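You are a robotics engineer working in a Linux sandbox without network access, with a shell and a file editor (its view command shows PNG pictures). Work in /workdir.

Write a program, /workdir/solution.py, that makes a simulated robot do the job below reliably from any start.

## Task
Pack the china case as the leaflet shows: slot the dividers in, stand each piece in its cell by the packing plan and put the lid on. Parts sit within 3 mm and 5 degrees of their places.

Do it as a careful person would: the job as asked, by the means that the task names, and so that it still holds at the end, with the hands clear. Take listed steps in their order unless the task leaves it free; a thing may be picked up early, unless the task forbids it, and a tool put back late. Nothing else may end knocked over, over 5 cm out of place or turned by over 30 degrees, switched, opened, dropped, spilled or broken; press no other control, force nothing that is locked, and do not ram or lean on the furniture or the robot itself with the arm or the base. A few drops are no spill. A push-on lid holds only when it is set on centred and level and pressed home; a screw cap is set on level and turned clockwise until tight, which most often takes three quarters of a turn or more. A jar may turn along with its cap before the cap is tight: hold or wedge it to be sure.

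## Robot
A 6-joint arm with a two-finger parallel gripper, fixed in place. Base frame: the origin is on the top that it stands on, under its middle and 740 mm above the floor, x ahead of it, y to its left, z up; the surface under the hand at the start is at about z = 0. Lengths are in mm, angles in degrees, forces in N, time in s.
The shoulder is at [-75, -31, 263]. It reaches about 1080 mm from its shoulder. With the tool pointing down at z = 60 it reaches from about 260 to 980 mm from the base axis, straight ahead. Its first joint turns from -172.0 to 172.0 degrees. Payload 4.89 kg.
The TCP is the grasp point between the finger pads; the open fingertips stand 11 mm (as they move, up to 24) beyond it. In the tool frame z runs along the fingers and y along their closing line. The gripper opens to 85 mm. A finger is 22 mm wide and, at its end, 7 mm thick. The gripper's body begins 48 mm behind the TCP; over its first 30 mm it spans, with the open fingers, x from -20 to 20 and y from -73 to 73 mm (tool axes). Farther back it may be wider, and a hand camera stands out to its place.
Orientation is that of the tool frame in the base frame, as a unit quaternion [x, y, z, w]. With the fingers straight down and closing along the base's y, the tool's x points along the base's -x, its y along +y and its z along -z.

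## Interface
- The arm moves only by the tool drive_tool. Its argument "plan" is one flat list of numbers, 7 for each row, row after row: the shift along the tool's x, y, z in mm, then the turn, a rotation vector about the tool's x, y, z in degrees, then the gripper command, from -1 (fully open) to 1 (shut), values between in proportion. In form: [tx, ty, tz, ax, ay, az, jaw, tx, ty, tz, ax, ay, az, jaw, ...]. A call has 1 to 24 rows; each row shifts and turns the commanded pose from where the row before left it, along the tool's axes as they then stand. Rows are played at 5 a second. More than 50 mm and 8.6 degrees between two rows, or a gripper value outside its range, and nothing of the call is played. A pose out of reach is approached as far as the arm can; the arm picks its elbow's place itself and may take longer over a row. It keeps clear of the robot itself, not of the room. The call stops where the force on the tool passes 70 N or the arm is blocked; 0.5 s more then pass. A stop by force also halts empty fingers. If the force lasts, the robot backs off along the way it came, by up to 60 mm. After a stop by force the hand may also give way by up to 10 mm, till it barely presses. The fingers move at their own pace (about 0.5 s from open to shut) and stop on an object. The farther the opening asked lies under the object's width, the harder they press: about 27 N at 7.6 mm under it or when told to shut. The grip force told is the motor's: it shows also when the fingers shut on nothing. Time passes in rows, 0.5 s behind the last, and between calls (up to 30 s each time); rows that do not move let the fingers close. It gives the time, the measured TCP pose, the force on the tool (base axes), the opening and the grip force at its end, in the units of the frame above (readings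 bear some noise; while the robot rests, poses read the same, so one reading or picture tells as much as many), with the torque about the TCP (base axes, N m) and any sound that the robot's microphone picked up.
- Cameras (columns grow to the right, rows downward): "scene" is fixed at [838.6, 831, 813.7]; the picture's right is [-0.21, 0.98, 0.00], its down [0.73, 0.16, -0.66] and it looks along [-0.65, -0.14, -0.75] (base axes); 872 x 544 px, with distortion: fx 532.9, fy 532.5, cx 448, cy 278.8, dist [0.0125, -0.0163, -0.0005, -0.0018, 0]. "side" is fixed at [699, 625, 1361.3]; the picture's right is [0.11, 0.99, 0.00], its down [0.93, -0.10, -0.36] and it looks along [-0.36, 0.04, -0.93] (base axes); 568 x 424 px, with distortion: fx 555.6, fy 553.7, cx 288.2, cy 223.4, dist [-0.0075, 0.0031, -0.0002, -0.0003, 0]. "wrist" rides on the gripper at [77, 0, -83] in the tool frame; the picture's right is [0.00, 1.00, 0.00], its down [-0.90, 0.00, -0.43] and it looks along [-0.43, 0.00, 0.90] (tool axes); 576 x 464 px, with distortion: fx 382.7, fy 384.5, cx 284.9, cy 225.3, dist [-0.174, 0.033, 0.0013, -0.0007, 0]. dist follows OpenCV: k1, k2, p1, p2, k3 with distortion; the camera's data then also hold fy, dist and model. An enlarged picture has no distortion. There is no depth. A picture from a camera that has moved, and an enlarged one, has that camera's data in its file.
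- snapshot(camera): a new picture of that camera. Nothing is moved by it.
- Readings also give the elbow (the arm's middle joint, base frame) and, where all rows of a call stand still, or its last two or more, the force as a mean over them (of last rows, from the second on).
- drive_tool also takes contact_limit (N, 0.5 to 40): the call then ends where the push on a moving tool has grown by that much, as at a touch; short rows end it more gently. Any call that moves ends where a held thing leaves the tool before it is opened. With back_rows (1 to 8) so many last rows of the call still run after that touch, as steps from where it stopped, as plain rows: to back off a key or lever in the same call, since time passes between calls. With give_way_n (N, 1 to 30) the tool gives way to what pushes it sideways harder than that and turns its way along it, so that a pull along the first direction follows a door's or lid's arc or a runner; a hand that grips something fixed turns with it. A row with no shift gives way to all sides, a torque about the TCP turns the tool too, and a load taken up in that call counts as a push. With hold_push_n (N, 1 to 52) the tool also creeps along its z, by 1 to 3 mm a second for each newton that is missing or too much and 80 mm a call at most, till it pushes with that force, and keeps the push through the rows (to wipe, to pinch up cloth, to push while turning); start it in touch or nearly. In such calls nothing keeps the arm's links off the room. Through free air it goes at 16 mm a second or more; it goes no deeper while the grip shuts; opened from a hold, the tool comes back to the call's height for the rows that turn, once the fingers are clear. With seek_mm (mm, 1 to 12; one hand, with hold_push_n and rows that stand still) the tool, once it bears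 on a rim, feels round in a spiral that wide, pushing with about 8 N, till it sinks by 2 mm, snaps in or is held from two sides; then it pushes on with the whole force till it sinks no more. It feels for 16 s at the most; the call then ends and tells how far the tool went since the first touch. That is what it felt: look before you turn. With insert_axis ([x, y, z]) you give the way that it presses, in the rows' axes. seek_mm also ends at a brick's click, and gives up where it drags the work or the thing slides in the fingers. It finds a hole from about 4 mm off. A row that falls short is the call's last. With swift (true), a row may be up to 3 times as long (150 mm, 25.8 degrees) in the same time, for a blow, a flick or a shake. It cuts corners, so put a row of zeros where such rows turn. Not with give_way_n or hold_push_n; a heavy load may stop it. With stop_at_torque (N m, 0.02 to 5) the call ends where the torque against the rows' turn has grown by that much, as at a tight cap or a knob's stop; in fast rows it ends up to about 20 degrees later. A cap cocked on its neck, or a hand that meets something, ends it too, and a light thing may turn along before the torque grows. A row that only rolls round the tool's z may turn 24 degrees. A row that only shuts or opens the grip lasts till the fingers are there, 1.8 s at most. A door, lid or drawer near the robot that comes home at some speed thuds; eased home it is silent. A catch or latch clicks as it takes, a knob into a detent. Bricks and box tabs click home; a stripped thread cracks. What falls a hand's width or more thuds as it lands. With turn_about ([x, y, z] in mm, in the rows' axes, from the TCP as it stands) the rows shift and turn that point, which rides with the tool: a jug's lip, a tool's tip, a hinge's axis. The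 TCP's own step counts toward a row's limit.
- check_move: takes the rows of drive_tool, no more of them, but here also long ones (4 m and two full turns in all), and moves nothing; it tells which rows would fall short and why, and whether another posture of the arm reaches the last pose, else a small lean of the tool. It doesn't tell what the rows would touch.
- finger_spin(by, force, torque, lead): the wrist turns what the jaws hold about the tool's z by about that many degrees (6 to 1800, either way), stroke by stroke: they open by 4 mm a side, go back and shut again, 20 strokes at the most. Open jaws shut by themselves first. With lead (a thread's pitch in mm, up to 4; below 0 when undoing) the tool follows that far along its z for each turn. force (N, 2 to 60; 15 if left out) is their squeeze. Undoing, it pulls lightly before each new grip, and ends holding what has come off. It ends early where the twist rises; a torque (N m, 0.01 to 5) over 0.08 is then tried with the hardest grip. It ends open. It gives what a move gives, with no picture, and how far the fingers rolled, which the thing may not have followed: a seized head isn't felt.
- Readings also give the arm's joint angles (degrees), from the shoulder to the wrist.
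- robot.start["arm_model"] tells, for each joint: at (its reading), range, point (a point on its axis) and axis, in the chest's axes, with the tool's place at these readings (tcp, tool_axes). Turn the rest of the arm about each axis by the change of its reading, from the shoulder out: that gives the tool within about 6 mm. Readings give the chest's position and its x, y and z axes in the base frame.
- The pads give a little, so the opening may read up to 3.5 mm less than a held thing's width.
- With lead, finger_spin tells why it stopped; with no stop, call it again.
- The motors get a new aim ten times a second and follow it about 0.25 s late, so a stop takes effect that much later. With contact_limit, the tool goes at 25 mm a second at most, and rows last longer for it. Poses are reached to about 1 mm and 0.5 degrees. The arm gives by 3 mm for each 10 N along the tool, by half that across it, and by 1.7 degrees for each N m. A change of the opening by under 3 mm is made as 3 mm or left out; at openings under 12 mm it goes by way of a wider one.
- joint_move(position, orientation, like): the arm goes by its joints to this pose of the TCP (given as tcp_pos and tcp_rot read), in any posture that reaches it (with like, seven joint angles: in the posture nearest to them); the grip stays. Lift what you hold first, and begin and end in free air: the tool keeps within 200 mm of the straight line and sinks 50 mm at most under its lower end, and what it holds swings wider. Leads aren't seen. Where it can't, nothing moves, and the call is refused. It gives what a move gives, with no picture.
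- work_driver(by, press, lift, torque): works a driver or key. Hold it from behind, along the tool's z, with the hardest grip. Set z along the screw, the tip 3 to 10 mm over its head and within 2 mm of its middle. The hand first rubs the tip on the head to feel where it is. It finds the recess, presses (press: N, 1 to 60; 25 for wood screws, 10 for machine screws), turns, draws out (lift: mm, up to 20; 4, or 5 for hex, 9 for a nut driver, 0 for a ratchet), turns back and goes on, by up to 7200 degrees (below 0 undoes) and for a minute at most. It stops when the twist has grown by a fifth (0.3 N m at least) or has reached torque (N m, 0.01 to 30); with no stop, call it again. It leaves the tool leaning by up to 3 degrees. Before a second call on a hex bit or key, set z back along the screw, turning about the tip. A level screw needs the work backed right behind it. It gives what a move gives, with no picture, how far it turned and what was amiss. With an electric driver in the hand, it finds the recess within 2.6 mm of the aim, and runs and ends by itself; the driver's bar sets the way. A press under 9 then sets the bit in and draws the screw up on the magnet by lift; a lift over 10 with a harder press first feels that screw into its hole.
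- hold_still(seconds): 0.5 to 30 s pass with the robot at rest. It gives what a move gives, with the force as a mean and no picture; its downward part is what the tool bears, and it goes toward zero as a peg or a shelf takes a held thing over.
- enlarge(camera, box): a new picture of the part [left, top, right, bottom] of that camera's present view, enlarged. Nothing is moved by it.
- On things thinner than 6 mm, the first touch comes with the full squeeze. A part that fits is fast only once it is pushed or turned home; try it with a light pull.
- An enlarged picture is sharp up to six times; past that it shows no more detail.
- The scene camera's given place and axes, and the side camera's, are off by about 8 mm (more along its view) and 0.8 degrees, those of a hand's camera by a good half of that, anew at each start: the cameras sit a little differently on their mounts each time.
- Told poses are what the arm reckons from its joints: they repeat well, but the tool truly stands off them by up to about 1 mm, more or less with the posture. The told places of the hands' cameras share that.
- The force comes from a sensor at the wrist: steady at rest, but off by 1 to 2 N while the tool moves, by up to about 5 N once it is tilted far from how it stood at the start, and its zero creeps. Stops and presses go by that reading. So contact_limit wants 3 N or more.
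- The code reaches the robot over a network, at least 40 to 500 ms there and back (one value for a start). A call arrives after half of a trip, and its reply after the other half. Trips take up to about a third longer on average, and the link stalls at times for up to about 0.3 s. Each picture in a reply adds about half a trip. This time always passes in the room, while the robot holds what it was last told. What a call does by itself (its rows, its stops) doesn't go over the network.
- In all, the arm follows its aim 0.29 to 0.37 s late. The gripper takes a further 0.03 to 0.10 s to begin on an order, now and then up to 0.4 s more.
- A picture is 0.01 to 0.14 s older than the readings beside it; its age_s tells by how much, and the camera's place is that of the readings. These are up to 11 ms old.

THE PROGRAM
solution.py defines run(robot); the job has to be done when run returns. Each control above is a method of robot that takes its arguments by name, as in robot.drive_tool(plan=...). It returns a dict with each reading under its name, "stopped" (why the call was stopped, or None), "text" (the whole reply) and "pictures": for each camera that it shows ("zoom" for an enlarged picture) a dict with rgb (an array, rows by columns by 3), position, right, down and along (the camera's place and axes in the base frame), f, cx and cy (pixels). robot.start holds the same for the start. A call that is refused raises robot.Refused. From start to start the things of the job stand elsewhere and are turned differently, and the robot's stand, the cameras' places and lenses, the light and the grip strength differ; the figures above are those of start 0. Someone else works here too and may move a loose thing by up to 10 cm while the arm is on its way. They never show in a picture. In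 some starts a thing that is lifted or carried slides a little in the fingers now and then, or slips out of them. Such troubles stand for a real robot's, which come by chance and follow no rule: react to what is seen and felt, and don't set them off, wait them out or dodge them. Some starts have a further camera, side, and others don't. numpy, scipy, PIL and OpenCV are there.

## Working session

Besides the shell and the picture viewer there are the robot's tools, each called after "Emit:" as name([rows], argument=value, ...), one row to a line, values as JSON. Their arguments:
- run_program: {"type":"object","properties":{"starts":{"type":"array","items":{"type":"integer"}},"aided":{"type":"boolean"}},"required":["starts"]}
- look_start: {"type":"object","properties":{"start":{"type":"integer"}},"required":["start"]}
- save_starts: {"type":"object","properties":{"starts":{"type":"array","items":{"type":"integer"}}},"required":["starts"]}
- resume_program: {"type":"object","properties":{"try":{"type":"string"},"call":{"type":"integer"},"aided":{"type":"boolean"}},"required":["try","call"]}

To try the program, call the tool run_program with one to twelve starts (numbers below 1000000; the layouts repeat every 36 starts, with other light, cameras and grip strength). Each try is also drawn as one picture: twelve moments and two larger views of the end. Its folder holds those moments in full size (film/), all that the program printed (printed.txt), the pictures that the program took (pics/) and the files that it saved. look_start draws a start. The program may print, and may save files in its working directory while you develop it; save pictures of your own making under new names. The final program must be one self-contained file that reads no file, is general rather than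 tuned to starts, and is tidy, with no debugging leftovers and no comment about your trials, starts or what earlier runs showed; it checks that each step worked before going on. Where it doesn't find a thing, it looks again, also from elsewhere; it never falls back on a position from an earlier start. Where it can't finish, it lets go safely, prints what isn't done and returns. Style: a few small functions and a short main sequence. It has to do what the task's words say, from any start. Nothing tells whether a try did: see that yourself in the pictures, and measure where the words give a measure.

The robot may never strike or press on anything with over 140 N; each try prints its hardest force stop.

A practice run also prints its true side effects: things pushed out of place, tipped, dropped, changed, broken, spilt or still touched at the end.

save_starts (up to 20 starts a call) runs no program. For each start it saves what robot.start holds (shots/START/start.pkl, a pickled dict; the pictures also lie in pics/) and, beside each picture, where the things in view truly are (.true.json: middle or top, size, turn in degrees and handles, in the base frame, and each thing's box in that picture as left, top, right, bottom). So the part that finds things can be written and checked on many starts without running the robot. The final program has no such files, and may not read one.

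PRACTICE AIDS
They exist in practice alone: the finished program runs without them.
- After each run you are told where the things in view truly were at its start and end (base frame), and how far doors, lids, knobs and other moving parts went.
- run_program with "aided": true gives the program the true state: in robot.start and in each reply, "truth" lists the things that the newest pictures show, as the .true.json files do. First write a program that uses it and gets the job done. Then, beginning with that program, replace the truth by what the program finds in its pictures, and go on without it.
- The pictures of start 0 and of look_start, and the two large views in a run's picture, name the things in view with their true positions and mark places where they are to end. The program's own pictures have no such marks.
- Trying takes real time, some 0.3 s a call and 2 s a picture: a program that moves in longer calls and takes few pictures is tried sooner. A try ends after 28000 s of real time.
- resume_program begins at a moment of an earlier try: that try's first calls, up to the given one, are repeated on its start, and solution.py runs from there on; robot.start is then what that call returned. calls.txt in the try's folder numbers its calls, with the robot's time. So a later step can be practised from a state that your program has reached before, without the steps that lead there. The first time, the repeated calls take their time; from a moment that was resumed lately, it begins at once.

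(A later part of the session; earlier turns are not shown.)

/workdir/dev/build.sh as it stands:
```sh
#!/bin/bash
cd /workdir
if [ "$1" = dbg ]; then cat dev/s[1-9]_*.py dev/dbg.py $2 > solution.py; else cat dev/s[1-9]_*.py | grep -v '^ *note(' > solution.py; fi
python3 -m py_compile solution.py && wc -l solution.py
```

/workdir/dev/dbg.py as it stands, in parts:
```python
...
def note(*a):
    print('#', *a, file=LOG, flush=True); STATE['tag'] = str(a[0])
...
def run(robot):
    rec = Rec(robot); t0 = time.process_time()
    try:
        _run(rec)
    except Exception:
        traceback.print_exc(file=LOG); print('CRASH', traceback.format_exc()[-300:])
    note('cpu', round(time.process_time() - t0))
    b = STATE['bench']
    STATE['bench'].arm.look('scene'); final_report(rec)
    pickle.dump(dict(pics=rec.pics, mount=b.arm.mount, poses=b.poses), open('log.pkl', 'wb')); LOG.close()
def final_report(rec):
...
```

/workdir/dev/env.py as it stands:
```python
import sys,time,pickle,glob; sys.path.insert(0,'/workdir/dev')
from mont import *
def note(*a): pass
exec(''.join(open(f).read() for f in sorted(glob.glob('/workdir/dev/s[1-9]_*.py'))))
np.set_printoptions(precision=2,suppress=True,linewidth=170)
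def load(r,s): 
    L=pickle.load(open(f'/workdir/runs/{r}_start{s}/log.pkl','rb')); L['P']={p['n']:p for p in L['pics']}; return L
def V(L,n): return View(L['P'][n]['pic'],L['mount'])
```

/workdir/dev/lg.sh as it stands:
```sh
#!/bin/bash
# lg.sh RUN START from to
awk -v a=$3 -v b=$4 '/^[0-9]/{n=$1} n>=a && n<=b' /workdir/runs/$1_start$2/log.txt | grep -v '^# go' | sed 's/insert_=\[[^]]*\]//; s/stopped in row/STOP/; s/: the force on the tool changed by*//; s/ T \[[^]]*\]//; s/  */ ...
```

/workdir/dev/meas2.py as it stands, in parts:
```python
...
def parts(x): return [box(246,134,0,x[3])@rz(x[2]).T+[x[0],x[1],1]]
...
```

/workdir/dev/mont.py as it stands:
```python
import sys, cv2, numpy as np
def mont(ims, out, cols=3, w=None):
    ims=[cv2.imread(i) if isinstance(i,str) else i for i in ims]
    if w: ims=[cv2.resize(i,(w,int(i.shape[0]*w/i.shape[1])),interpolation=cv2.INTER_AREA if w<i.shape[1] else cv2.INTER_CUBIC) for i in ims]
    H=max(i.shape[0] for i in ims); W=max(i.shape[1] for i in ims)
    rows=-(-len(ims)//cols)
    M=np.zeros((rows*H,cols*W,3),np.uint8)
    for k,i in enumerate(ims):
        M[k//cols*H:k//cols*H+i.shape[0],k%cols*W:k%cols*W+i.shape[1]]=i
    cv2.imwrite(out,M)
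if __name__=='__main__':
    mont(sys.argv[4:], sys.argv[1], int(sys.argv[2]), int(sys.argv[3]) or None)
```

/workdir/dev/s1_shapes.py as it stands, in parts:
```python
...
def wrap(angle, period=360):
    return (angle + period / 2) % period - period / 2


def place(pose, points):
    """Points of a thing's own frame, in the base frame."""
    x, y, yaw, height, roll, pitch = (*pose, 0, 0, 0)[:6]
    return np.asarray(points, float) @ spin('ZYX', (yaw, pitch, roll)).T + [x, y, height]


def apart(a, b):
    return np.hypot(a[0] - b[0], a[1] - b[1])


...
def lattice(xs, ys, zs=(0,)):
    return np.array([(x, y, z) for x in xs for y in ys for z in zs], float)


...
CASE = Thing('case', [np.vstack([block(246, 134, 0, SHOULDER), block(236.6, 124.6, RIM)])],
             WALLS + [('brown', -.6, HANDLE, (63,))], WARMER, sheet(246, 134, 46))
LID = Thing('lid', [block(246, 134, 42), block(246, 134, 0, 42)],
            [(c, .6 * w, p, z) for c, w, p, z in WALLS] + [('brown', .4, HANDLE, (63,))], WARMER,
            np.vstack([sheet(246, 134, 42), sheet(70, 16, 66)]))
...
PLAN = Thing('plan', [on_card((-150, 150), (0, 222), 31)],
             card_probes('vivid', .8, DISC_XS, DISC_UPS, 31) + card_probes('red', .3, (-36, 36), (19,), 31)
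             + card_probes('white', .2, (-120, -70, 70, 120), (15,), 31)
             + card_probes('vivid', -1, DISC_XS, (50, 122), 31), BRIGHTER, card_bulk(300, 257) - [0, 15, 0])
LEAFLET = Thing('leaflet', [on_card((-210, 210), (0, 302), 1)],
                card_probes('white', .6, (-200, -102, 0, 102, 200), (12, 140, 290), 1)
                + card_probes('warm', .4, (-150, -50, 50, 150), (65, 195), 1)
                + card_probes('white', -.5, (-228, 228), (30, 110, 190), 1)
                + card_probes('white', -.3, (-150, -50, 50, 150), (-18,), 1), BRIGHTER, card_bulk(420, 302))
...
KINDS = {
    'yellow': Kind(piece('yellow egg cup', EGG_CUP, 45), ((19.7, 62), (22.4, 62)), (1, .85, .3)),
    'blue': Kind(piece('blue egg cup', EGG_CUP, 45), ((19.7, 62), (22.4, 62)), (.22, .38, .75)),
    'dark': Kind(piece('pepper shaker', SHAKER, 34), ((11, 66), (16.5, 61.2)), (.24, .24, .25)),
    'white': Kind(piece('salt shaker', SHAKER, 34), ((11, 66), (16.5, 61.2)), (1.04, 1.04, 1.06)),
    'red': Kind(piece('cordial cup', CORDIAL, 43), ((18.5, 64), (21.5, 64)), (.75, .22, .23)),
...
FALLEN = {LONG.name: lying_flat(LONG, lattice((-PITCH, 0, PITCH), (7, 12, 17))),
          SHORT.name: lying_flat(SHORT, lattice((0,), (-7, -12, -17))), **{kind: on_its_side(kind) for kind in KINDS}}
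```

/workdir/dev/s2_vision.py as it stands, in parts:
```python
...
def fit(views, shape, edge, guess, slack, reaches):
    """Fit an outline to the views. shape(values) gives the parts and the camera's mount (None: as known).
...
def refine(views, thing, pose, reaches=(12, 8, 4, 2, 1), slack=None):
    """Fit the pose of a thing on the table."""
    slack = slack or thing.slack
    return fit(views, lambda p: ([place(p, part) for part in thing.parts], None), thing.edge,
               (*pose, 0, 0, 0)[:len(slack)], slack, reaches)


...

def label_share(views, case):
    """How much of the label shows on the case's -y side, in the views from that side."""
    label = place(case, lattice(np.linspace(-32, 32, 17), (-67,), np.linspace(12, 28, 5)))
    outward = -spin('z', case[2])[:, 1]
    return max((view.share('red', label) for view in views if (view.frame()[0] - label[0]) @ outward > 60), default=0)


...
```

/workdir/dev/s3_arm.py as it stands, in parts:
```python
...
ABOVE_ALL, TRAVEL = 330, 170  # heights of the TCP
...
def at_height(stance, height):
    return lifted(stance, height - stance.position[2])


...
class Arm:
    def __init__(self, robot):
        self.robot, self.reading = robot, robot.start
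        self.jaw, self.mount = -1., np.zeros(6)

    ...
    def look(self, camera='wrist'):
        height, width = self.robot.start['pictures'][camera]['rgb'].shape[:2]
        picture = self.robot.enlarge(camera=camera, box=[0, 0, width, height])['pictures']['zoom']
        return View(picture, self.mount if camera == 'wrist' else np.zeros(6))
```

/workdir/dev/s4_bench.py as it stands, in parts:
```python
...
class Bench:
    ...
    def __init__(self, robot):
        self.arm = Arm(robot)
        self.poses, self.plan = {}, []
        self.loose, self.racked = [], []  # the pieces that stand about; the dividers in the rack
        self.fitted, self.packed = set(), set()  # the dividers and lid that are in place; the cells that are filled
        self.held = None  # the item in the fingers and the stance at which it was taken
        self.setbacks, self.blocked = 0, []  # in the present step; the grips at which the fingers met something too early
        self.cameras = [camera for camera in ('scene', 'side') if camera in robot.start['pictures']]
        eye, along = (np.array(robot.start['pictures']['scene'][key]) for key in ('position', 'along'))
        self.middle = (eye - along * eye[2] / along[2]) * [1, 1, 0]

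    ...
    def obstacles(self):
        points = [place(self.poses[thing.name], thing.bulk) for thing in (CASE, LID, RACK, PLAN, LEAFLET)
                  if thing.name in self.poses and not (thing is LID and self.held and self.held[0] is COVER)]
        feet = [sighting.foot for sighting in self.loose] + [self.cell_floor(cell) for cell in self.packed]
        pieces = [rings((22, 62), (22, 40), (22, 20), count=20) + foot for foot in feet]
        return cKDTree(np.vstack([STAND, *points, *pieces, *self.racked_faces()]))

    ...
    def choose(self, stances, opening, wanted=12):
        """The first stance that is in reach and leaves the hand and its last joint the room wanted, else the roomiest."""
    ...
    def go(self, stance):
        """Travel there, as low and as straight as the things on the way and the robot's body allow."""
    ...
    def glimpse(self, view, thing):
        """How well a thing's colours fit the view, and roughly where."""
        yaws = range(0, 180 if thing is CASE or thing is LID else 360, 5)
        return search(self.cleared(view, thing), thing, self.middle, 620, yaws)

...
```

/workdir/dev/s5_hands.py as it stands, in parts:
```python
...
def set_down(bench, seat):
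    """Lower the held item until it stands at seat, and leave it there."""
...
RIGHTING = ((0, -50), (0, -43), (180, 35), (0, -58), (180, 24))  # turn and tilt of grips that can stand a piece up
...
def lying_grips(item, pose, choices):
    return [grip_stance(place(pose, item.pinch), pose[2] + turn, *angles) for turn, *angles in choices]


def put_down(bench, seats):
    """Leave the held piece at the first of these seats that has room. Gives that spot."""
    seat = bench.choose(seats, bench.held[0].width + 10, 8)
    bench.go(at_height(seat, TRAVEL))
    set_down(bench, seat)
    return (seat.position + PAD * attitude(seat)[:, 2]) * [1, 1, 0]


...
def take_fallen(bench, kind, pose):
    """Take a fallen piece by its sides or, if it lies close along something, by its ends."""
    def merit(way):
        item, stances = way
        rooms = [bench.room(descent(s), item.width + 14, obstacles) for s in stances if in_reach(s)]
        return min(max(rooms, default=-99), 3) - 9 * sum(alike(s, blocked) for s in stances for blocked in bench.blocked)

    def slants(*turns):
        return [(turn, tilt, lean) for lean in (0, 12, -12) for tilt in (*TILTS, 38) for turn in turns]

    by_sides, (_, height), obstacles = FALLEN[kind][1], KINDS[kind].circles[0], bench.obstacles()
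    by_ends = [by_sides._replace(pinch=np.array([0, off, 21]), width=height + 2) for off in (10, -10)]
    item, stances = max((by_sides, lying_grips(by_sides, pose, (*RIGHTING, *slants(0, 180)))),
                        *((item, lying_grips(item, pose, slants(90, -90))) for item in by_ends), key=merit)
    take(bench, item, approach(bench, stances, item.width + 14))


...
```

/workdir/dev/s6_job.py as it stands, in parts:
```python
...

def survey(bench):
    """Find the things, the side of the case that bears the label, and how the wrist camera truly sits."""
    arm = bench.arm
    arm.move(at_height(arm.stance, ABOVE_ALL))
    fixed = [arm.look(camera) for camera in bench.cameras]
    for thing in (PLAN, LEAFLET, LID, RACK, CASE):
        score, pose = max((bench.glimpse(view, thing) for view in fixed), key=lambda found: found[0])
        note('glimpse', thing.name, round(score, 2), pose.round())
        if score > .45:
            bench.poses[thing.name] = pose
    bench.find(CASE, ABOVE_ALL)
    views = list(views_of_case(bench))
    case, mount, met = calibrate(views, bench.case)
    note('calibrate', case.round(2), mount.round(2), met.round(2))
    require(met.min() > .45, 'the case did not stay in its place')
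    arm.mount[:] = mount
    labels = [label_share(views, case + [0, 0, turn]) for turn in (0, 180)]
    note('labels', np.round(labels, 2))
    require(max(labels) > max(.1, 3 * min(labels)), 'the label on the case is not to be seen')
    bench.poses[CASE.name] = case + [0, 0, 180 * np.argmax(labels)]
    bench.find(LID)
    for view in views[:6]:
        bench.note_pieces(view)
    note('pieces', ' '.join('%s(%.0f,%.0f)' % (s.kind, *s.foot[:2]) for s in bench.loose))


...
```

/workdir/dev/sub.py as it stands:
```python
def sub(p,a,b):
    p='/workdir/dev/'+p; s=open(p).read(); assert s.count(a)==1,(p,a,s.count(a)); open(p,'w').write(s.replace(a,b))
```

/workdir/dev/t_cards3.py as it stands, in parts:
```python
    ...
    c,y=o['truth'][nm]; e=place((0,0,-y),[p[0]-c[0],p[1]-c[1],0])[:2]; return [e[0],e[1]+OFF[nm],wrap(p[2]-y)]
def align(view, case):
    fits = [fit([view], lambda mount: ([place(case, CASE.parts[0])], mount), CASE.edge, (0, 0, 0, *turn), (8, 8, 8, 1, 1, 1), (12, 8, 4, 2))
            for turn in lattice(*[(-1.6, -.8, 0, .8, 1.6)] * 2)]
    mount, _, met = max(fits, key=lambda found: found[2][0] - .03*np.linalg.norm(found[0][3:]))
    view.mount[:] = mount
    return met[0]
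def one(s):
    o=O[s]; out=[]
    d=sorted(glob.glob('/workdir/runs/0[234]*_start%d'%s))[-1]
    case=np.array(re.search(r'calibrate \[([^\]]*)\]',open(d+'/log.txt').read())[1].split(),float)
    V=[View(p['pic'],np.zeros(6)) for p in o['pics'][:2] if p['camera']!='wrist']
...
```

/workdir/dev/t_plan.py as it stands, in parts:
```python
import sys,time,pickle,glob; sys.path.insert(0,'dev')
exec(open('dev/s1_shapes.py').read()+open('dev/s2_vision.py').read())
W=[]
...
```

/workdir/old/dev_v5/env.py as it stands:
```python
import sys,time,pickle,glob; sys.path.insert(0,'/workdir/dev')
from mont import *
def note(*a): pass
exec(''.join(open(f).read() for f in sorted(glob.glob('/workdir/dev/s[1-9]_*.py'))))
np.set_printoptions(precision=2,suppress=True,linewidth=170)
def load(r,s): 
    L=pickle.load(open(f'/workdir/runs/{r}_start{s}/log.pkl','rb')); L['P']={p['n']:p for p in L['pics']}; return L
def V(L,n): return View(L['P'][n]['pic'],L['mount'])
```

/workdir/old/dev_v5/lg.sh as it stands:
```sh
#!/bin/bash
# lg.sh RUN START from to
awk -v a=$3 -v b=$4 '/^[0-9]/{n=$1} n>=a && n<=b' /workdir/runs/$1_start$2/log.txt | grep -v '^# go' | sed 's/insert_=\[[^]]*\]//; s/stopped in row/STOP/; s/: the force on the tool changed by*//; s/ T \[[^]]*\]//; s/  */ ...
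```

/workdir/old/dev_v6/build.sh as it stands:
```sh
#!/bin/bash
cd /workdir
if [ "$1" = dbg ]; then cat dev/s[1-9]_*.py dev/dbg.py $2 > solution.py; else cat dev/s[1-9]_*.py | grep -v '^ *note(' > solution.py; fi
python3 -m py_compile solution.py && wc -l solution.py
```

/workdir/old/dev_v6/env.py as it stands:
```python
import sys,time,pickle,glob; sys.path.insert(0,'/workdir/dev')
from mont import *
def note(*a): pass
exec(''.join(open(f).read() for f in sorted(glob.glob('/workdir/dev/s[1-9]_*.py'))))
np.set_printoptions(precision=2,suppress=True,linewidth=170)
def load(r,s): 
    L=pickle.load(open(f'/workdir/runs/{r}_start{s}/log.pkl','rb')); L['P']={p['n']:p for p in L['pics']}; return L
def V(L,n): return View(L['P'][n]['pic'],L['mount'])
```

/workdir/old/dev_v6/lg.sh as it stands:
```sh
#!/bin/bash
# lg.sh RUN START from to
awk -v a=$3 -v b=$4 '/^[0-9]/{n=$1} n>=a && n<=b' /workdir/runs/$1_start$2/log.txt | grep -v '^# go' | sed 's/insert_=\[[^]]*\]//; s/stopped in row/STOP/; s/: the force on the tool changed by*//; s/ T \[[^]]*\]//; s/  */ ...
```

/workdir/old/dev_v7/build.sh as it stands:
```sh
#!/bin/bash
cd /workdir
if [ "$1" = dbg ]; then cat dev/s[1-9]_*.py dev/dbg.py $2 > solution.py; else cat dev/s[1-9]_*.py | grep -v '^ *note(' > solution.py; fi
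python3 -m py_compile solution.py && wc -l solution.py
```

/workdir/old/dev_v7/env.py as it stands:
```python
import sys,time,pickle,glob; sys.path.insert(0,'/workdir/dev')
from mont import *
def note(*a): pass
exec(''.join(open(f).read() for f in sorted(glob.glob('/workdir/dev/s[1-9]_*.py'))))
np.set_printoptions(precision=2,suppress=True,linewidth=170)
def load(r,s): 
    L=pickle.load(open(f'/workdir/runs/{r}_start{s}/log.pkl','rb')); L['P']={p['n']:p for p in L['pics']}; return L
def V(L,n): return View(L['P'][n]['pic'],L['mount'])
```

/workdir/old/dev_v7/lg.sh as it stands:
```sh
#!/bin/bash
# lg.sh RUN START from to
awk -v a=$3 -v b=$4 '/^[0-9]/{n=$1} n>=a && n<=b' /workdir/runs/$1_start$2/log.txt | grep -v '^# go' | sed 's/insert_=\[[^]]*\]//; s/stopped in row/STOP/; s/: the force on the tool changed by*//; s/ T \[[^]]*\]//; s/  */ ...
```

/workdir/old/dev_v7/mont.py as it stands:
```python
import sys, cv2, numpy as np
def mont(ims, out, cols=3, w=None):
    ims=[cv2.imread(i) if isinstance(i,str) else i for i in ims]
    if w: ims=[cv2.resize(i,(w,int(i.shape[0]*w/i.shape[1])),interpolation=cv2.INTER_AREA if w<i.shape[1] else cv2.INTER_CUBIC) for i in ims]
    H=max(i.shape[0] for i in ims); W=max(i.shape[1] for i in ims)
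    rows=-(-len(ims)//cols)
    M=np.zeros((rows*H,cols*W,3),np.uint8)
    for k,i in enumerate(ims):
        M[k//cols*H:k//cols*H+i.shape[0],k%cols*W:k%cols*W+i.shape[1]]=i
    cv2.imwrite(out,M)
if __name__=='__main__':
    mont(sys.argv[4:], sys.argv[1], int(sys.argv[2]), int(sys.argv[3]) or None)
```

```bash
cd /workdir && for r in 031 037 038 040; do echo -n "$r: "; for d in runs/${r}_*; do grep -B2 '^# slid long' $d/log.txt | grep -v '^--\|still' | paste - - | sed -E 's/.*tilt ([0-9.]+).*\] ([0-9.]+) .*/\1\/\2/' | tr '\n' ',' ; echo -n ' '; done; echo; done; dev/lg.sh 040 63 70 79 170 | grep -v NO; echo; grep -B3 'passed its' runs/0[34]*/log.txt | grep -v '^--' | sed -E 's/runs.//; s/log.txt//; s/ T \[[^]]*\]//; s/  +/ /g' | cut -c1-175 | tail -32
```

```text
031: 0/0.65, 0/0.66, 1/0.56, 1/0.46, 1/0.63, 1/0.53, 0/0.76, 1/0.58, 0/0.75, 0/0.73, 0/0.74, 0/0.68, 
037: 1/0.45, 0/0.62, 0/0.65, 0/0.65, 0/0.61,0/0.66,0/0.63, 0/0.92, 2/0.6, 0/0.63, 0/0.78, 0/0.5, 0/0.7, 8/0.42,4/0.52,1/0.48, 
038: 0/0.76, 0/0.69,0/0.64,0/0.68, 0/0.44, 1/0.89, 0/0.46, 0/0.64, 0/0.82, 0/0.7, 0/0.64, 0/0.62, 1/0.66, 0/0.46, 
040: 0/0.67, 1/0.56, 0/0.63, 8/0.43,0/0.55, 0/0.62, 0/0.58, 0/0.77, 0/0.76, 0/0.73, 1/0.75, 0/0.59, 0/0.74, 
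70 t92 r13 [571.2 147.4 170. ] h145.4 F [0.3, -0.3, 0.1] o 27.5 
71 t93 r3 [571.6 148.1 98.6] h145.3 F [-0.1, -0.4, 0.3] o 27.5 
72 t94 r1 [570.9 147.7 92.8] h145.3 F [0.2, -0.5, 0.4] o 27.5 
73 t97 r9 contact=4 [571.1 147.8 47.7] h145.3 F [-0.4, -0.4, 0.2] o 27.5 
74 t99 r1 [571.1 147.8 48. ] h145.3 F [-0.4, -0.3, 0.7] o 4.0 | long divider [ 29.6 -0.4 -22. ] yaw -0 tilt 1
# gripped long divider
75 t101 r7 [570.9 148. 170. ] h144.8 F [-0.1, -0.3, -0.7] o 4.0 | long divider [ 29.3 -0.1 -25. ] yaw 0 tilt 3
79 t108 r24 [ 597.8 -120. 169.8] h-34.7 F [-0.2, 0.1, -0.5] o 4.0 | long divider [ 29. 0.6 -30.8] yaw -0 tilt 8

033_start7/-465 t686 r12 [444.1 11.2 170.1] h131.0 F [-1.7, -0.3, -1.2] o 0.0 
033_start7/-466 t688 r3 [444.5 9.7 77.1] h130.4 F [-1.4, -0.5, -1.3] o 0.0 | short divider [ 0.6 0.2 -75.1] yaw 1 tilt 90
033_start7/-467 t691 r12 contact=4 [443.7 10.6 28. ] h131.0 F [-1.5, -0.1, 0.2] o 0.0 stopped in row 12: the force on the tool changed b | short divider [ -0.6 0.2 -26. ] yaw 
033_start7/:468 t693 r24 hold_pu=3.5 insert_=[0.001819406873359285, -0.0008297295081803332, 0.9999980006517876] [435.8 -17.1 27.6] h94.6 F [-1.4, 0.5, 0.5] o 0.0 stopped in ro
033_start9/-140 t159 r24 hold_pu=3.5 insert_=[-0.0018323691914196364, 0.0007992886331165262, 0.9999980017784171] [ 579. -193.9 32.3] h-47.1 F [4.6, 2.3, 5.2] o 0.0 
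033_start9/-141 t164 r24 hold_pu=3.5 insert_=[-0.0018323691914196364, 0.0007992886331165262, 0.9999980017784171] [ 478.3 -257.8 32.4] h-47.2 F [5.0, 2.1, 3.1] o 0.0 
033_start9/-142 t170 r24 hold_pu=3.5 insert_=[-0.0018323691914196364, 0.0007992886331165262, 0.9999980017784171] [ 377.5 -322. 32.5] h-47.1 F [4.7, 3.9, 6.0] o 0.0 
033_start9/:143 t171 r24 hold_pu=3.5 insert_=[-0.0018323691914196364, 0.0007992886331165262, 0.9999980017784171] [ 367.5 -327.6 32.4] h-47.1 F [-0.1, -0.7, -0.1] o 0.0 stopped
033_start9/-632 t831 r3 [418.8 77.5 86.1] h124.7 F [-0.1, -1.4, 0.7] o 0.0 | short divider [ 0.2 -4.1 -75.1] yaw -1 tilt 116
033_start9/-633 t834 r13 contact=4 [419.6 77.1 37.3] h124.2 F [-1.4, -0.9, 5.5] o 0.0 stopped in row 13: the force on the tool changed b | short divider [ 1. -3.6 -26.3] yaw -
033_start9/-634 t840 r24 hold_pu=3.5 insert_=[-0.0008315991692004455, 0.0027026972999014483, 0.9999960019270714] [457.1 -36.4 23.9] h124.2 F [-0.5, 0.6, 1.6] o 0.0 
033_start9/:635 t841 r24 hold_pu=3.5 insert_=[-0.0008315991692004455, 0.0027026972999014483, 0.9999960019270714] [459.2 -45.7 24. ] h124.2 F [-0.6, -0.7, 0.9] o 0.0 stopped in
033_start9/-829 t1137 r12 [456.6 -27.1 169.7] h121.8 F [-0.7, -0.4, 0.5] o 0.0 
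033_start9/-830 t1138 r3 [455.8 -27.8 77.4] h122.4 F [-0.2, -0.7, 0.6] o 0.0 | short divider [ 0.9 -2. -75.4] yaw -0 tilt 90
033_start9/-831 t1142 r12 contact=4 [456.4 -27.3 27.9] h122.4 F [-0.6, -1.4, 1.5] o 0.0 stopped in row 12: the force on the tool changed b | short divider [ 1.3 -0.4 -25.9] ya
033_start9/:832 t1143 r24 hold_pu=3.5 insert_=[-0.001752524004677399, 0.0009642883222083405, 0.9999979994018213] [462.5 -34.5 28. ] h122.4 F [-0.7, -0.6, 0.4] o 0.0 stopped in
035_start22/-131 t114 r3 [922.3 226.5 88.9] h21.1 F [0.5, -0.3, 0.0] o 53.2 
035_start22/-133 t114 r1 [922.6 226.5 84.6] h21.1 F [1.3, 0.2, 0.9] o 53.2 
035_start22/-134 t117 r10 contact=4 [922. 227.2 39.7] h21.1 F [-0.1, -0.5, 1.1] o 53.2 
035_start22/:135 t118 r1 [922.9 226.9 43.4] h21.1 F [1.5, -1.0, 2.3] o 26.0 stopped in row 1: the force on the tool passed its 
037_start4039/-615 t892 r2 [310.2 -20.3 117.1] h-66.0 F [-0.3, 0.4, -0.4] o 36.4 
037_start4039/-616 t894 r1 [310.3 -20.3 113. ] h-66.7 F [0.5, 0.7, 0.1] o 36.4 
037_start4039/-617 t897 r10 contact=4 [310. -20.7 67.6] h-66.2 F [-1.3, 0.4, 6.1] o 36.4 
037_start4039/:618 t898 r1 [310.6 -20.8 68.6] h-66.3 F [-0.6, 0.2, 0.4] o 16.1 stopped in row 1: the force on the tool passed its | china case lid [ -5. 0.5 -35.6] yaw 0 tilt 
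038_start4051/-175 t229 r24 contact=3 [ 626.8 -162.6 56.3] h-144.7 F [0.4, 0.0, 0.4] o 3.9 | short divider [-24.9 -0.3 -22.3] yaw -0 tilt 0
038_start4051/-176 t230 r4 contact=3 [ 626.8 -162.5 50.9] h-144.7 F [0.2, 0.1, 1.0] o 3.9 stopped in row 4: the force on the tool changed by | long divider [-24.9 -0.2 -21.9] 
038_start4051/-# seated -0.1
038_start4051/:177 t231 r1 [ 626.8 -162.5 50.7] h-144.7 F [0.1, -0.1, 0.3] o 6.9 stopped in row 1: the force on the tool passed its 
040_start70/-177 t249 r24 contact=3 [ 528.6 -199.8 59.7] h99.1 F [-0.5, -0.6, -0.2] o 4.1 | short divider [-25.4 0.6 -21.7] yaw -0 tilt 0
040_start70/-178 t251 r5 contact=3 [ 528.2 -200.2 50.8] h99.1 F [0.1, -0.4, 0.4] o 4.1 stopped in row 5: the force on the tool changed by | long divider [-25.1 0.2 -21.8] yaw 
040_start70/-# seated -0.2
040_start70/:179 t252 r1 [ 528.3 -200.2 50.8] h99.1 F [0.5, 0.1, -0.4] o 7.5 stopped in row 1: the force on the tool passed its 
```

```bash
cd /workdir && python3 - <<'E'
exec(open('/workdir/dev/sub.py').read())
sub('s2_vision.py','''def label_share(''','''def align(view, case):
    """Set a fixed camera's mount right by the case's known pose. True if that worked."""
    fits = [fit([view], lambda mount: ([place(case, CASE.parts[0])], mount), CASE.edge, (0, 0, 0, *turn),
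                (8, 8, 8, 1, 1, 1), (12, 8, 4, 2)) for turn in lattice(*[np.linspace(-1.6, 1.6, 5)] * 2)]
    mount, _, met = max(fits, key=lambda found: found[2][0] - .03 * np.linalg.norm(found[0][3:]))
    view.mount[:] = mount if met[0] > .78 else 0
    return met[0] > .78


def label_share(''')
sub('s3_arm.py',"self.jaw, self.mount = -1., np.zeros(6)","self.jaw, self.mounts = -1., {camera: np.zeros(6) for camera in robot.start['pictures']}")
sub('s3_arm.py',"self.mount if camera == 'wrist' else np.zeros(6))","self.mounts[camera])")
sub('s6_job.py',"    arm.mount[:] = mount\n","    arm.mounts['wrist'][:] = mount\n    pin_cards(bench, [view for view in fixed if align(view, case)])\n")
sub('s6_job.py','''def survey(bench):
    """Find the things, the side of the case that bears the label, and how the wrist camera truly sits."""''','''def pin_cards(bench, views):
    """Note where the cards stand exactly, as the hand has to work close in front of them."""
    for card in (PLAN, LEAFLET):
        fits = [refine([view], card, bench.glimpse(view, card)[1], (20, 12, 6, 3)) for view in views]
        for pose, _, met in sorted(fits, key=lambda found: found[2][0]):
            note('card', card.name, pose.round(1), met.round(2))
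            if met[0] > .55:
                bench.poses[card.name] = pose


def survey(bench):
    """Find the things, the side of the case that bears the label, and how the cameras truly sit."""''')
sub('s5_hands.py','''    seat = bench.choose(seats, bench.held[0].width + 10, 8)
    bench.go(at_height(seat, TRAVEL))
    set_down(bench, seat)
''','''    seats = (s for s in seats if all(apart(s.position, blocked.position) > 60 for blocked in bench.blocked))
    seat = bench.choose(seats, bench.held[0].width + 10, 16)
    bench.blocked.append(seat)  # unless it works
    bench.go(at_height(seat, TRAVEL))
    set_down(bench, seat)
    bench.blocked.pop()
''')
sub('s5_hands.py','''"""Take a fallen piece by its sides or, if it lies close along something, by its ends."""''','''"""Take a fallen piece near its top or, if it lies too close to something for that, by its middle or its ends."""''')
sub('s5_hands.py','''    by_sides, (_, height), obstacles = FALLEN[kind][1], KINDS[kind].circles[0], bench.obstacles()
    by_ends = [by_sides._replace(pinch=np.array([0, off, 21]), width=height + 2) for off in (10, -10)]
    item, stances = max((by_sides, lying_grips(by_sides, pose, (*RIGHTING, *slants(0, 180)))),
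''','''    by_top, (_, height), obstacles = FALLEN[kind][1], KINDS[kind].circles[0], bench.obstacles()
    by_middle = by_top._replace(pinch=np.array([6, 0, 21]), width=42.5)
    by_ends = [by_top._replace(pinch=np.array([0, off, 21]), width=height + 2) for off in (10, -10)]
    item, stances = max((by_top, lying_grips(by_top, pose, (*RIGHTING, *slants(0, 180)))),
                        (by_middle, lying_grips(by_middle, pose, slants(0, 180))),
''')
p='/workdir/dev/s5_hands.py'; s=open(p).read(); open(p,'w').write(s.replace('by_sides','by_top'))
sub('s4_bench.py',"the grips at which the fingers met something too early","the stances short of which the hand met something")
sub('dbg.py',"b.arm.mount,","b.arm.mounts['wrist'],")
E
grep -n "\.mount\b" dev/s[3-6]*.py dev/x_*.py; cat dev/x_wall.py; dev/build.sh dbg; grep -n "" runs/040_start64/calls.txt | sed -n '415,419p'
```

```text
# practice: lay pieces close along the case, the lid or another piece
exec(''' ''')
STEPS[:] = STEPS[:2] + [STEPS[i] for i in (6, 8, 10, 12)]
_take, DROPPED = take, {}
def take(bench, item, stance, **k):
    kind = [k_ for k_, x in KINDS.items() if item is x.item]; n = len(bench.packed)
    if not kind or k or DROPPED.get(n): return _take(bench, item, stance, **k)
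    DROPPED[n] = 1; arm = bench.arm; kind = kind[0]
    spots = bench.bare_spots()
    _take(bench, item, stance)
    opts = (grip_stance(spot + [0, 0, 52], stance.heading + h, stance.tilt + t) for spot in spots for h in TURNS for t in (-60, 60) if abs(stance.tilt + t) < 78)
    bench.held = None
    bench.go(bench.choose(opts, 75, 14)); arm.set_opening(75); arm.move(at_height(arm.stance, TRAVEL))
    pose, by_sides = bench.find_fallen(kind)
    bench.blocked = lying_grips(by_sides, pose, [(0, 0), (180, 0)])
    take_fallen(bench, kind, pose); bench.blocked = []
    it, grip = bench.held; turn = round(grip.heading - pose[2])
    if n % 2 == 0:
        base = bench.case if n == 0 else bench.poses[LID.name]
        lays = [(*place(base, [x, s * 92, 0])[:2], base[2] + t) for x in (0, 50, -50) for s in (1, -1) for t in (0, 180)]
    else:
        lays = [(*place((*s.foot[:2], h), [0, 49, 0])[:2], h) for s in sorted(bench.loose, key=lambda s: abs(apart(s.foot, SHOULDER_AT) - 600)) for h in range(0, 360, 30)]
    tiny = it._replace(bottom=it.pinch[None]); bench.held = tiny, grip
    seat = bench.choose((lying_grips(it, l, [(turn, *grip[2:])])[0] for l in lays), it.width + 10, 5)
    bench.go(at_height(seat, TRAVEL)); set_down(bench, seat)
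    raise Setback('TEST drop')
_claim = Bench.claim_piece
def claim(self, kind):
    if DROPPED.get(len(self.packed)) == 1:
        DROPPED[len(self.packed)] = 2; return None
    return _claim(self, kind)
Bench.claim_piece = claim
1488 solution.py
415:415 483.5 s drive_tool
416:416 485.3 s drive_tool
417:417 486.9 s drive_tool
418:418 487.8 s drive_tool
419:419 489.0 s drive_tool
```

```bash
cd /workdir && python3 - <<'E'
s=open('dev/x_wall.py').read()
a=s.index("    if n % 2 == 0:"); b=s.index("    tiny =")
s=s[:a]+"""    base = bench.case if n % 2 == 0 else bench.poses[LID.name]
    lays = [(*place(base, [x, s * 103, 0])[:2], base[2] - s * 90 + t) for t in (0, 20) for x in (0, 50, -50) for s in (1, -1)]
    lays = [(*place(base, [s * 159, 0, 0])[:2], base[2] + 90 + s * 90) for s in (1, -1)][:2 * (n > 1)] + lays
"""+s[b:]
s=s.replace("lay pieces close along the case, the lid or another piece","lay pieces with their tops against the case or lid")
open('dev/x_end.py','w').write(s)
E
dev/build.sh dbg dev/x_end.py
```

```text
1518 solution.py
```

Emit:
run_program(starts=[1,22,28,33], aided=true)

```text
start 1: the program ran to its end; ended at 723 s after 628 calls; force stops 0; side effects: none; picture: runs/041_start1/film.png
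truly, at the start (base frame, mm): china case middle [542.0, -221.0, 25.0], turned -48.0 degrees; long divider middle [542.0, 48.0, 26.0], turned -50.0 degrees; short divider middle [441.0, 60.0, 26.0], turned -50.0 degrees; short divider middle [535.0, -52.0, 26.0], turned -50.0 degrees; short divider middle [515.0, 26.0, 26.0], turned -50.0 degrees; egg cup middle [663.0, -111.0, 31.0], turned -85.0 degrees; egg cup middle [642.0, -519.0, 31.0], turned -30.0 degrees; egg cup middle [766.0, -291.0, 31.0], turned 85.0 degrees; egg cup middle [752.0, -150.0, 31.0], turned -65.0 degrees; cordial cup middle [479.0, -379.0, 32.0], turned -37.0 degrees; cordial cup middle [913.0, -406.0, 32.0], turned -143.0 degrees; salt shaker middle [750.0, -460.0, 33.0], turned 139.0 degrees; pepper shaker middle [445.0, -469.0, 33.0], turned -177.0 degrees; china case lid middle [284.0, -14.0, 33.0], turned -41.0 degrees
truly, at the end (base frame, mm): china case middle [542.0, -221.0, 25.0], turned -48.0 degrees; long divider middle [542.0, 48.0, 26.0], turned -50.0 degrees; short divider middle [441.0, 60.0, 26.0], turned -50.0 degrees; short divider middle [535.0, -52.0, 26.0], turned -50.0 degrees; short divider middle [515.0, 26.0, 26.0], turned -50.0 degrees; egg cup middle [759.0, -133.0, 20.0], turned 141.0 degrees; egg cup middle [620.0, -265.0, 39.0], turned -75.0 degrees; egg cup middle [674.0, -337.0, 20.0], turned 109.0 degrees; egg cup middle [503.0, -218.0, 39.0], turned -110.0 degrees; cordial cup middle [674.0, -113.0, 19.0], turned -37.0 degrees; cordial cup middle [466.0, -177.0, 40.0], turned -129.0 degrees; salt shaker middle [750.0, -460.0, 33.0], turned 139.0 degrees; pepper shaker middle [543.0, -181.0, 41.0], turned -157.0 degrees; china case lid middle [284.0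, -14.0, 33.0], turned -41.0 degrees; divider rack middle [515.0, 26.0, 9.0], turned -50.0 degrees

start 22: the program ran to its end; ended at 680 s after 679 calls; force stops 0; side effects: none; picture: runs/041_start22/film.png
truly, at the start (base frame, mm): china case middle [691.0, 165.0, 25.0], turned -46.0 degrees; long divider middle [929.0, 245.0, 26.0], turned -148.0 degrees; short divider middle [955.0, 343.0, 26.0], turned -148.0 degrees; short divider middle [830.0, 267.0, 26.0], turned -148.0 degrees; short divider middle [911.0, 275.0, 26.0], turned -148.0 degrees; egg cup middle [420.0, 38.0, 31.0], turned -50.0 degrees; egg cup middle [423.0, -299.0, 31.0], turned -105.0 degrees; egg cup middle [229.0, -64.0, 31.0], turned -80.0 degrees; egg cup middle [330.0, 68.0, 31.0], turned 75.0 degrees; cordial cup middle [499.0, -59.0, 32.0], turned -91.0 degrees; cordial cup middle [552.0, 112.0, 32.0], turned 47.0 degrees; salt shaker middle [272.0, -158.0, 33.0], turned -37.0 degrees; pepper shaker middle [589.0, 24.0, 33.0], turned -45.0 degrees; china case lid middle [768.0, 462.0, 33.0], turned -161.0 degrees
truly, at the end (base frame, mm): china case middle [691.0, 165.0, 25.0], turned -46.0 degrees; long divider middle [929.0, 245.0, 26.0], turned -148.0 degrees; short divider middle [955.0, 343.0, 26.0], turned -148.0 degrees; short divider middle [830.0, 267.0, 26.0], turned -148.0 degrees; short divider middle [911.0, 275.0, 26.0], turned -148.0 degrees; egg cup middle [464.0, 108.0, 20.0], turned 17.0 degrees; egg cup middle [770.0, 124.0, 39.0], turned -150.0 degrees; egg cup middle [552.0, 332.0, 21.0], turned -82.0 degrees; egg cup middle [650.0, 166.0, 39.0], turned 120.0 degrees; cordial cup middle [491.0, 202.0, 19.0], turned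 -37.0 degrees; cordial cup middle [612.0, 205.0, 40.0], turned 91.0 degrees; salt shaker middle [272.0, -158.0, 33.0], turned -37.0 degrees; pepper shaker middle [692.0, 204.0, 41.0], turned -172.0 degrees; china case lid middle [768.0, 462.0, 33.0], turned -161.0 degrees; packing plan middle [647.0, -137.0, 113.0], turned -141.0 degrees; leaflet middle [987.0, 62.0, 133.0], turned -135.0 degrees

start 28: the program ran to its end; ended at 621 s after 561 calls; force stops 0; side effects: none; picture: runs/041_start28/film.png
truly, at the start (base frame, mm): china case middle [539.0, -291.0, 25.0], turned -46.0 degrees; long divider middle [458.0, 40.0, 26.0], turned -55.0 degrees; short divider middle [359.0, 61.0, 26.0], turned -55.0 degrees; short divider middle [441.0, -60.0, 26.0], turned -55.0 degrees; short divider middle [429.0, 20.0, 26.0], turned -55.0 degrees; egg cup middle [684.0, -206.0, 31.0], turned -4.0 degrees; egg cup middle [932.0, -489.0, 31.0], turned 66.0 degrees; egg cup middle [719.0, -273.0, 31.0], turned -145.0 degrees; egg cup middle [789.0, -615.0, 31.0], turned 73.0 degrees; cordial cup middle [675.0, -533.0, 32.0], turned 124.0 degrees; cordial cup middle [549.0, -535.0, 32.0], turned 28.0 degrees; salt shaker middle [730.0, -402.0, 33.0], turned 13.0 degrees; pepper shaker middle [617.0, -624.0, 33.0], turned 96.0 degrees; china case lid middle [256.0, -172.0, 33.0], turned -70.0 degrees
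truly, at the end (base frame, mm): china case middle [539.0, -291.0, 25.0], turned -46.0 degrees; long divider middle [458.0, 40.0, 26.0], turned -55.0 degrees; short divider middle [359.0, 61.0, 26.0], turned -55.0 degrees; short divider middle [441.0, -60.0, 26.0], turned -55.0 degrees; short divider middle [429.0, 20.0, 26.0], turned -55.0 degrees; egg cup middle [594.0, -126.0, 20.0], turned 1.0 degrees; egg cup middle [617.0, -331.0, 39.0], turned 42.0 degrees; egg cup middle [460.0, -413.0, 20.0], turned 142.0 degrees; egg cup middle [577.0, -291.0, 39.0], turned 70.0 degrees; cordial cup middle [537.0, -331.0, 40.0], turned 169.0 degrees; cordial cup middle [688.0, -196.0, 19.0], turned -12.0 degrees; salt shaker middle [730.0, -402.0, 33.0], turned 13.0 degrees; pepper shaker middle [540.0, -250.0, 41.0], turned 44.0 degrees; china case lid middle [256.0, -172.0, 33.0], turned -70.0 degrees

start 33: the program ran to its end; ended at 690 s after 1703 calls; force stops 0; side effects: none; picture: runs/041_start33/film.png
truly, at the start (base frame, mm): china case middle [492.0, -397.0, 25.0], turned -85.0 degrees; long divider middle [376.0, -56.0, 26.0], turned -48.0 degrees; short divider middle [275.0, -50.0, 26.0], turned -48.0 degrees; short divider middle [374.0, -157.0, 26.0], turned -48.0 degrees; short divider middle [350.0, -80.0, 26.0], turned -48.0 degrees; egg cup middle [624.0, -262.0, 31.0], turned -44.0 degrees; egg cup middle [873.0, -518.0, 31.0], turned 97.0 degrees; egg cup middle [532.0, -633.0, 31.0], turned 17.0 degrees; egg cup middle [752.0, -530.0, 31.0], turned 49.0 degrees; cordial cup middle [635.0, -654.0, 32.0], turned 127.0 degrees; cordial cup middle [654.0, -506.0, 32.0], turned 29.0 degrees; salt shaker middle [613.0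, -573.0, 33.0], turned 85.0 degrees; pepper shaker middle [447.0, -684.0, 33.0], turned 42.0 degrees; china case lid middle [187.0, -282.0, 33.0], turned -61.0 degrees
truly, at the end (base frame, mm): china case middle [492.0, -397.0, 25.0], turned -85.0 degrees; long divider middle [376.0, -56.0, 26.0], turned -48.0 degrees; short divider middle [275.0, -50.0, 26.0], turned -48.0 degrees; short divider middle [374.0, -157.0, 26.0], turned -48.0 degrees; short divider middle [350.0, -80.0, 26.0], turned -48.0 degrees; egg cup middle [269.0, -548.0, 20.0], turned -82.0 degrees; egg cup middle [526.0, -477.0, 39.0], turned 44.0 degrees; egg cup middle [367.0, -525.0, 20.0], turned 87.0 degrees; egg cup middle [462.0, -371.0, 39.0], turned 2.0 degrees; cordial cup middle [635.0, -654.0, 32.0], turned 127.0 degrees; cordial cup middle [654.0, -506.0, 32.0], turned 29.0 degrees; salt shaker middle [613.0, -573.0, 33.0], turned 85.0 degrees; pepper shaker middle [645.0, -301.0, 20.0], turned 49.0 degrees; china case lid middle [187.0, -282.0, 33.0], turned -61.0 degrees
Stopped, as the case is not to be seen. Not done: pepper shaker, cordial cup.
```

```bash
cd /workdir; python3 dev/ver.py 041 10 | cut -c1-420; grep -h '^# card' runs/041_start33/log.txt; dev/lg.sh 041 33 0 2000 150 | grep -v '^# NO' | awk '/SETBACK/{c++} c>=2' | grep -v 'pic\|guess' | tail -42 | head -36; grep '^# NO' runs/041_start33/log.txt | cut -c1-110 | sort | uniq -c | sort -rn | head -4
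```

```text
1 n8+4 piece 233.9 div 250.7 lid 330.8 z33 tilt 88 | 85:ece was overlooked; 103:ece was overlooked; 167:ece was overlooked; 185:ece was overlooked; 267: drop; 395:thing is in the way at the pepper shaker; 568:ece was overlooked; 585:ece was overlooked
22 n8+4 piece 498.4 div 316.6 lid 306.8 z33 tilt 88 | 90:ece was overlooked; 108:ece was overlooked; 190:ece was overlooked; 207:ece was overlooked; 295: drop; 395:thing is in the way at the pepper shaker; 617:ece was overlooked; 636:ece was overlooked
28 n8+4 piece 145.4 div 345.2 lid 307.0 z33 tilt 88 | 85:ece was overlooked; 102:ece was overlooked; 185:ece was overlooked; 203:ece was overlooked; 303: drop; 503:ece was overlooked; 520:ece was overlooked
33 n8+4 piece 212.6 div 363.3 lid 326.0 z33 tilt 97 | 85:ece was overlooked; 103:ece was overlooked; 185:ece was overlooked; 203:ece was overlooked; 419:fallen pepper shaker is not to be seen; 679:case is not to be seen; 916:case is not to be seen; 1098:case is not to be seen; 1280:case is not to be seen; 1462:case is not to be seen
# card plan [ 845.6 -370.7  318.7] [0.89]
# card plan [ 845.4 -374.7  318.4] [1.]
# card leaflet [525.6 -88.6 316.1] [0.95]
# card leaflet [526.7 -92.4 316.1] [1.]
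# WARN tight [11.]
# WARN tight [12.]
916 t494 r1 [-141.8 427.9 279.2] h-100.4 F [0.0, -0.5, -0.6] o 85.1 
# SETBACK the case is not to be seen
917 t495 r1 [-141.8 427.9 279.2] h-100.4 F [0.0, -0.7, -0.3] o 85.1 
918 t496 r1 [-141.8 427.9 279.2] h-100.4 F [-0.1, -0.6, -0.5] o 85.1 
922 t498 r1 [-141.8 427.9 279.2] h-100.4 F [0.1, -0.7, -0.5] o 85.1 
# WARN tight [12.]
# WARN tight [7.]
# WARN tight [12.]
1098 t539 r1 [-141.8 427.9 279.2] h-100.4 F [-0.1, -0.7, -0.5] o 85.1 
# SETBACK the case is not to be seen
1099 t540 r1 [-141.8 427.9 279.2] h-100.4 F [0.0, -0.8, -0.6] o 85.1 
1100 t541 r1 [-141.8 427.9 279.2] h-100.4 F [0.0, -0.7, -0.6] o 85.1 
1104 t543 r1 [-141.8 427.9 279.2] h-100.4 F [-0.2, -0.7, -0.6] o 85.1 
# WARN tight [12.]
# WARN tight [7.]
# WARN tight [12.]
1280 t583 r1 [-141.8 427.9 279.2] h-100.4 F [-0.2, -0.8, -0.4] o 85.1 
# SETBACK the case is not to be seen
1281 t584 r1 [-141.8 427.9 279.2] h-100.4 F [-0.1, -0.9, -0.4] o 85.1 
1282 t585 r1 [-141.8 427.9 279.2] h-100.4 F [0.1, -0.8, -0.4] o 85.1 
1286 t588 r1 [-141.8 427.9 279.2] h-100.4 F [-0.1, -0.8, -0.6] o 85.1 
# WARN tight [12.]
# WARN tight [7.]
# WARN tight [12.]
1462 t628 r1 [-141.8 427.9 279.2] h-100.4 F [-0.1, -0.4, -0.3] o 85.1 
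# SETBACK the case is not to be seen
1463 t629 r1 [-141.8 427.9 279.2] h-100.4 F [0.0, -0.7, -0.5] o 85.1 
1464 t630 r1 [-141.8 427.9 279.2] h-100.4 F [0.0, -0.6, -0.4] o 85.1 
1468 t633 r1 [-141.8 427.9 279.2] h-100.4 F [0.1, -0.6, -0.4] o 85.1 
# WARN tight [12.]
# WARN tight [7.]
# WARN tight [11.]
# WARN tight [12.]
1699 t686 r1 [-141.8 427.9 279.2] h-100.4 F [-0.1, -0.7, -0.3] o 85.1 
     24 # NO row 7: the arm would meet the robot's body; short by 39.0 mm and 13.0 degrees; another pos
     24 # NO row 6: the arm would meet the robot's body; short by 5.0 mm and 2.0 degrees; another postu
     24 # NO row 6: the arm would meet the robot's body; short by 4.0 mm and 1.0 degrees; another postu
     18 # NO row 7: the arm would meet the robot's body; short by 53.0 mm and 10.0 degrees; another pos
```

```bash
cd /workdir && dev/lg.sh 041 33 225 680 150 | grep -v '^# NO' | grep '^#\|STOP\|pic' | grep -v 'pic wrist' | cut -c1-120 | head -50; echo; dev/lg.sh 041 1 265 396 150 | grep '^#\|STOP' | grep -v '^# NO' | head -20;  dev/lg.sh 041 22 296 396 150 | grep '^#\|STOP' | grep -v '^# NO' | tail -6
```

```text
# still [ 0.03 0.04 -0. ] [0.83]
# slid blue egg cup [-0.7 0. 0.5 0. ] 0.83 -20
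234 t275 r10 contact=3 [ 529.3 -473.8 76.4] h49.6 F [-1.0, -0.3, 0.1] o 43.5 STOP 7 | egg cup [ -4.6 0.4 -37.4] yaw -7 t
# placed 0.7
# pin case [1.89 1.89 1.89] [ 492.1 -396.5 274.6]
# sits [-1. 1.1] blue 0.88 0.86
# pin case [1.9 1.9 1.9] [ 492. -396.5 274.6]
# sits [7.5 7.2] dark 0.19 0.37
# approach [ 447. -684. 69.] [4. 0. 0.]
252 pic scene 
# gripped pepper shaker
264 pic scene 
# guess fallen pepper shaker 0.82 [-76. 323. 345.]
# guess fallen pepper shaker 0.91 [-160. 329. 200.]
# guess fallen pepper shaker 0.77 [ 644. -313. 350.]
# pin fallen pepper shaker [-0.91 0.35 0.48] [ 36.5 231.1 412.4]
# pin fallen pepper shaker [0.5 0.57 0.62] [-21.4 193. 574. ]
# pin fallen pepper shaker [ 0.28 -0.6 -0.55] [-177.2 312.1 216.3]
# WARN tight [6.]
349 pic side 
# guess fallen pepper shaker 0.85 [ 644. -301. 315.]
# guess fallen pepper shaker 0.79 [ 878. -139. 340.]
# guess fallen pepper shaker 0.5 [ 368. -523. 0.]
# WARN tight [1.]
# WARN tight [5.]
# SETBACK the fallen pepper shaker is not to be seen
# WARN tight [12.]
503 pic scene 
# guess case 0.8 [ 494. -391. 95.]
# guess case 0.55 [ 194. -271. 125.]
# guess case 0.29 [470. -67. 35.]
# WARN tight [7.]
# WARN tight [11.]
613 pic side 
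# guess case 0.83 [ 494. -397. 95.]
# guess case 0.51 [ 158. -229. 120.]
# WARN tight [12.]
# SETBACK the case is not to be seen

265 t307 r10 contact=3 [ 438.8 -107.2 33. ] h-48.2 F [0.6, -0.9, 0.8] o 40.0 STOP 8 | pepper shaker [ -6.4 0.6 -13. ] yaw 88 tilt 97
# placed 0.0
# SETBACK TEST drop
# pin case [1.86 1.86 1.86] [ 540.9 -220.7 311.8]
# sits [1.6 6.6] dark 0.16 0.15
# guess fallen pepper shaker 0.89 [1213. -216. 315.]
# guess fallen pepper shaker 0.86 [907. 96. 320.]
# guess fallen pepper shaker 0.9 [853. 150. 305.]
# WARN tight [-6.]
# WARN tight [-6.]
# pin fallen pepper shaker [-0.78 -0.45 -0.58] [1239.1 -365.7 249.8]
# WARN tight []
# WARN tight [-1.]
# pin fallen pepper shaker [-0.69 -0.17 -0.27] [837.9 143.7 310.2]
# pin fallen pepper shaker [-0.72 -0.4 -0.44] [949.5 79.1 510.1]
# pin fallen pepper shaker [-0.86 -0.53 -0.4 ] [962.1 62.2 552.7]
# pin fallen pepper shaker [-0.68 -0.64 -0.45] [898.8 140.8 603.4]
# guess fallen pepper shaker 0.97 [829. 90. 220.]
# guess fallen pepper shaker 0.98 [895. 156. 60.]
# guess fallen pepper shaker 0.88 [ 25. 198. 350.]
# guess fallen pepper shaker 0.74 [566. 292. 125.]
# guess fallen pepper shaker 0.53 [470. 106. 90.]
# pin fallen pepper shaker [1.26 1.13 0.88] [568.4 293.6 115.9]
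# approach [553. 325. 30.] [116. -50. 0.]
395 t385 r10 contact=4 [552.6 325.7 58.6] h115.9 F [-1.3, 0.2, 1.8] o 49.1 STOP 6 
# SETBACK something is in the way at the pepper shaker
```

```bash
cd /workdir && cat > /tmp/a.py <<'E'
exec(open('/workdir/dev/env.py').read())
import json
R=[];seen=set()
for d in sorted(glob.glob('/workdir/runs/0[34]*')):
    try: L=pickle.load(open(d+'/log.pkl','rb'))
    except Exception: continue
    p=L['pics'][0]; s=int(d.split('start')[-1])
    if p['camera']!='scene' or s in seen: continue
    seen.add(s)
    eye,al=np.array(p['pic']['position']),np.array(p['pic']['along']); mid=eye-al*eye[2]/al[2]
    b=np.degrees(np.arctan2(mid[1],mid[0]-60))
    T=[t for t in p['truth'] if t['name'] not in('leaflet','packing plan')]
    dist=max(apart(t['centre'],mid) for t in T)
    ang=[wrap(np.degrees(np.arctan2(t['centre'][1],t['centre'][0]-60))) for t in T]
    beh=max(place((0,0,-L['poses'][c][2]),[*(np.array(t['centre'][:2])-L['poses'][c][:2]),0])[1] for t in T for c in('plan','leaflet') if c in L['poses'])
    R.append([s,*mid[:2],b,dist,min(ang),max(ang),min(ang)-b,max(ang)-b,beh])
R=np.array(R); print(len(R)); print('start midx midy bearing dist angmin angmax relmin relmax behind'); print(np.percentile(R,(0,5,50,95,100),0).round())
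E
python3 /tmp/a.py
```

```text
72
start midx midy bearing dist angmin angmax relmin relmax behind
[[   0.   96. -596.  -74.  392.  -87.  -13.  -65.   19. -112.]
 [   6.  301. -425.  -46.  403.  -82.  -11.  -49.   22.  -85.]
 [2036.  627. -154.  -15.  443.  -42.   20.  -28.   33.  -47.]
 [4051.  724.   79.    8.  513.  -30.   35.  -18.   45.   51.]
 [4055.  804.  682.   87.  540.   61.  113.  -12.   61.  116.]]
```

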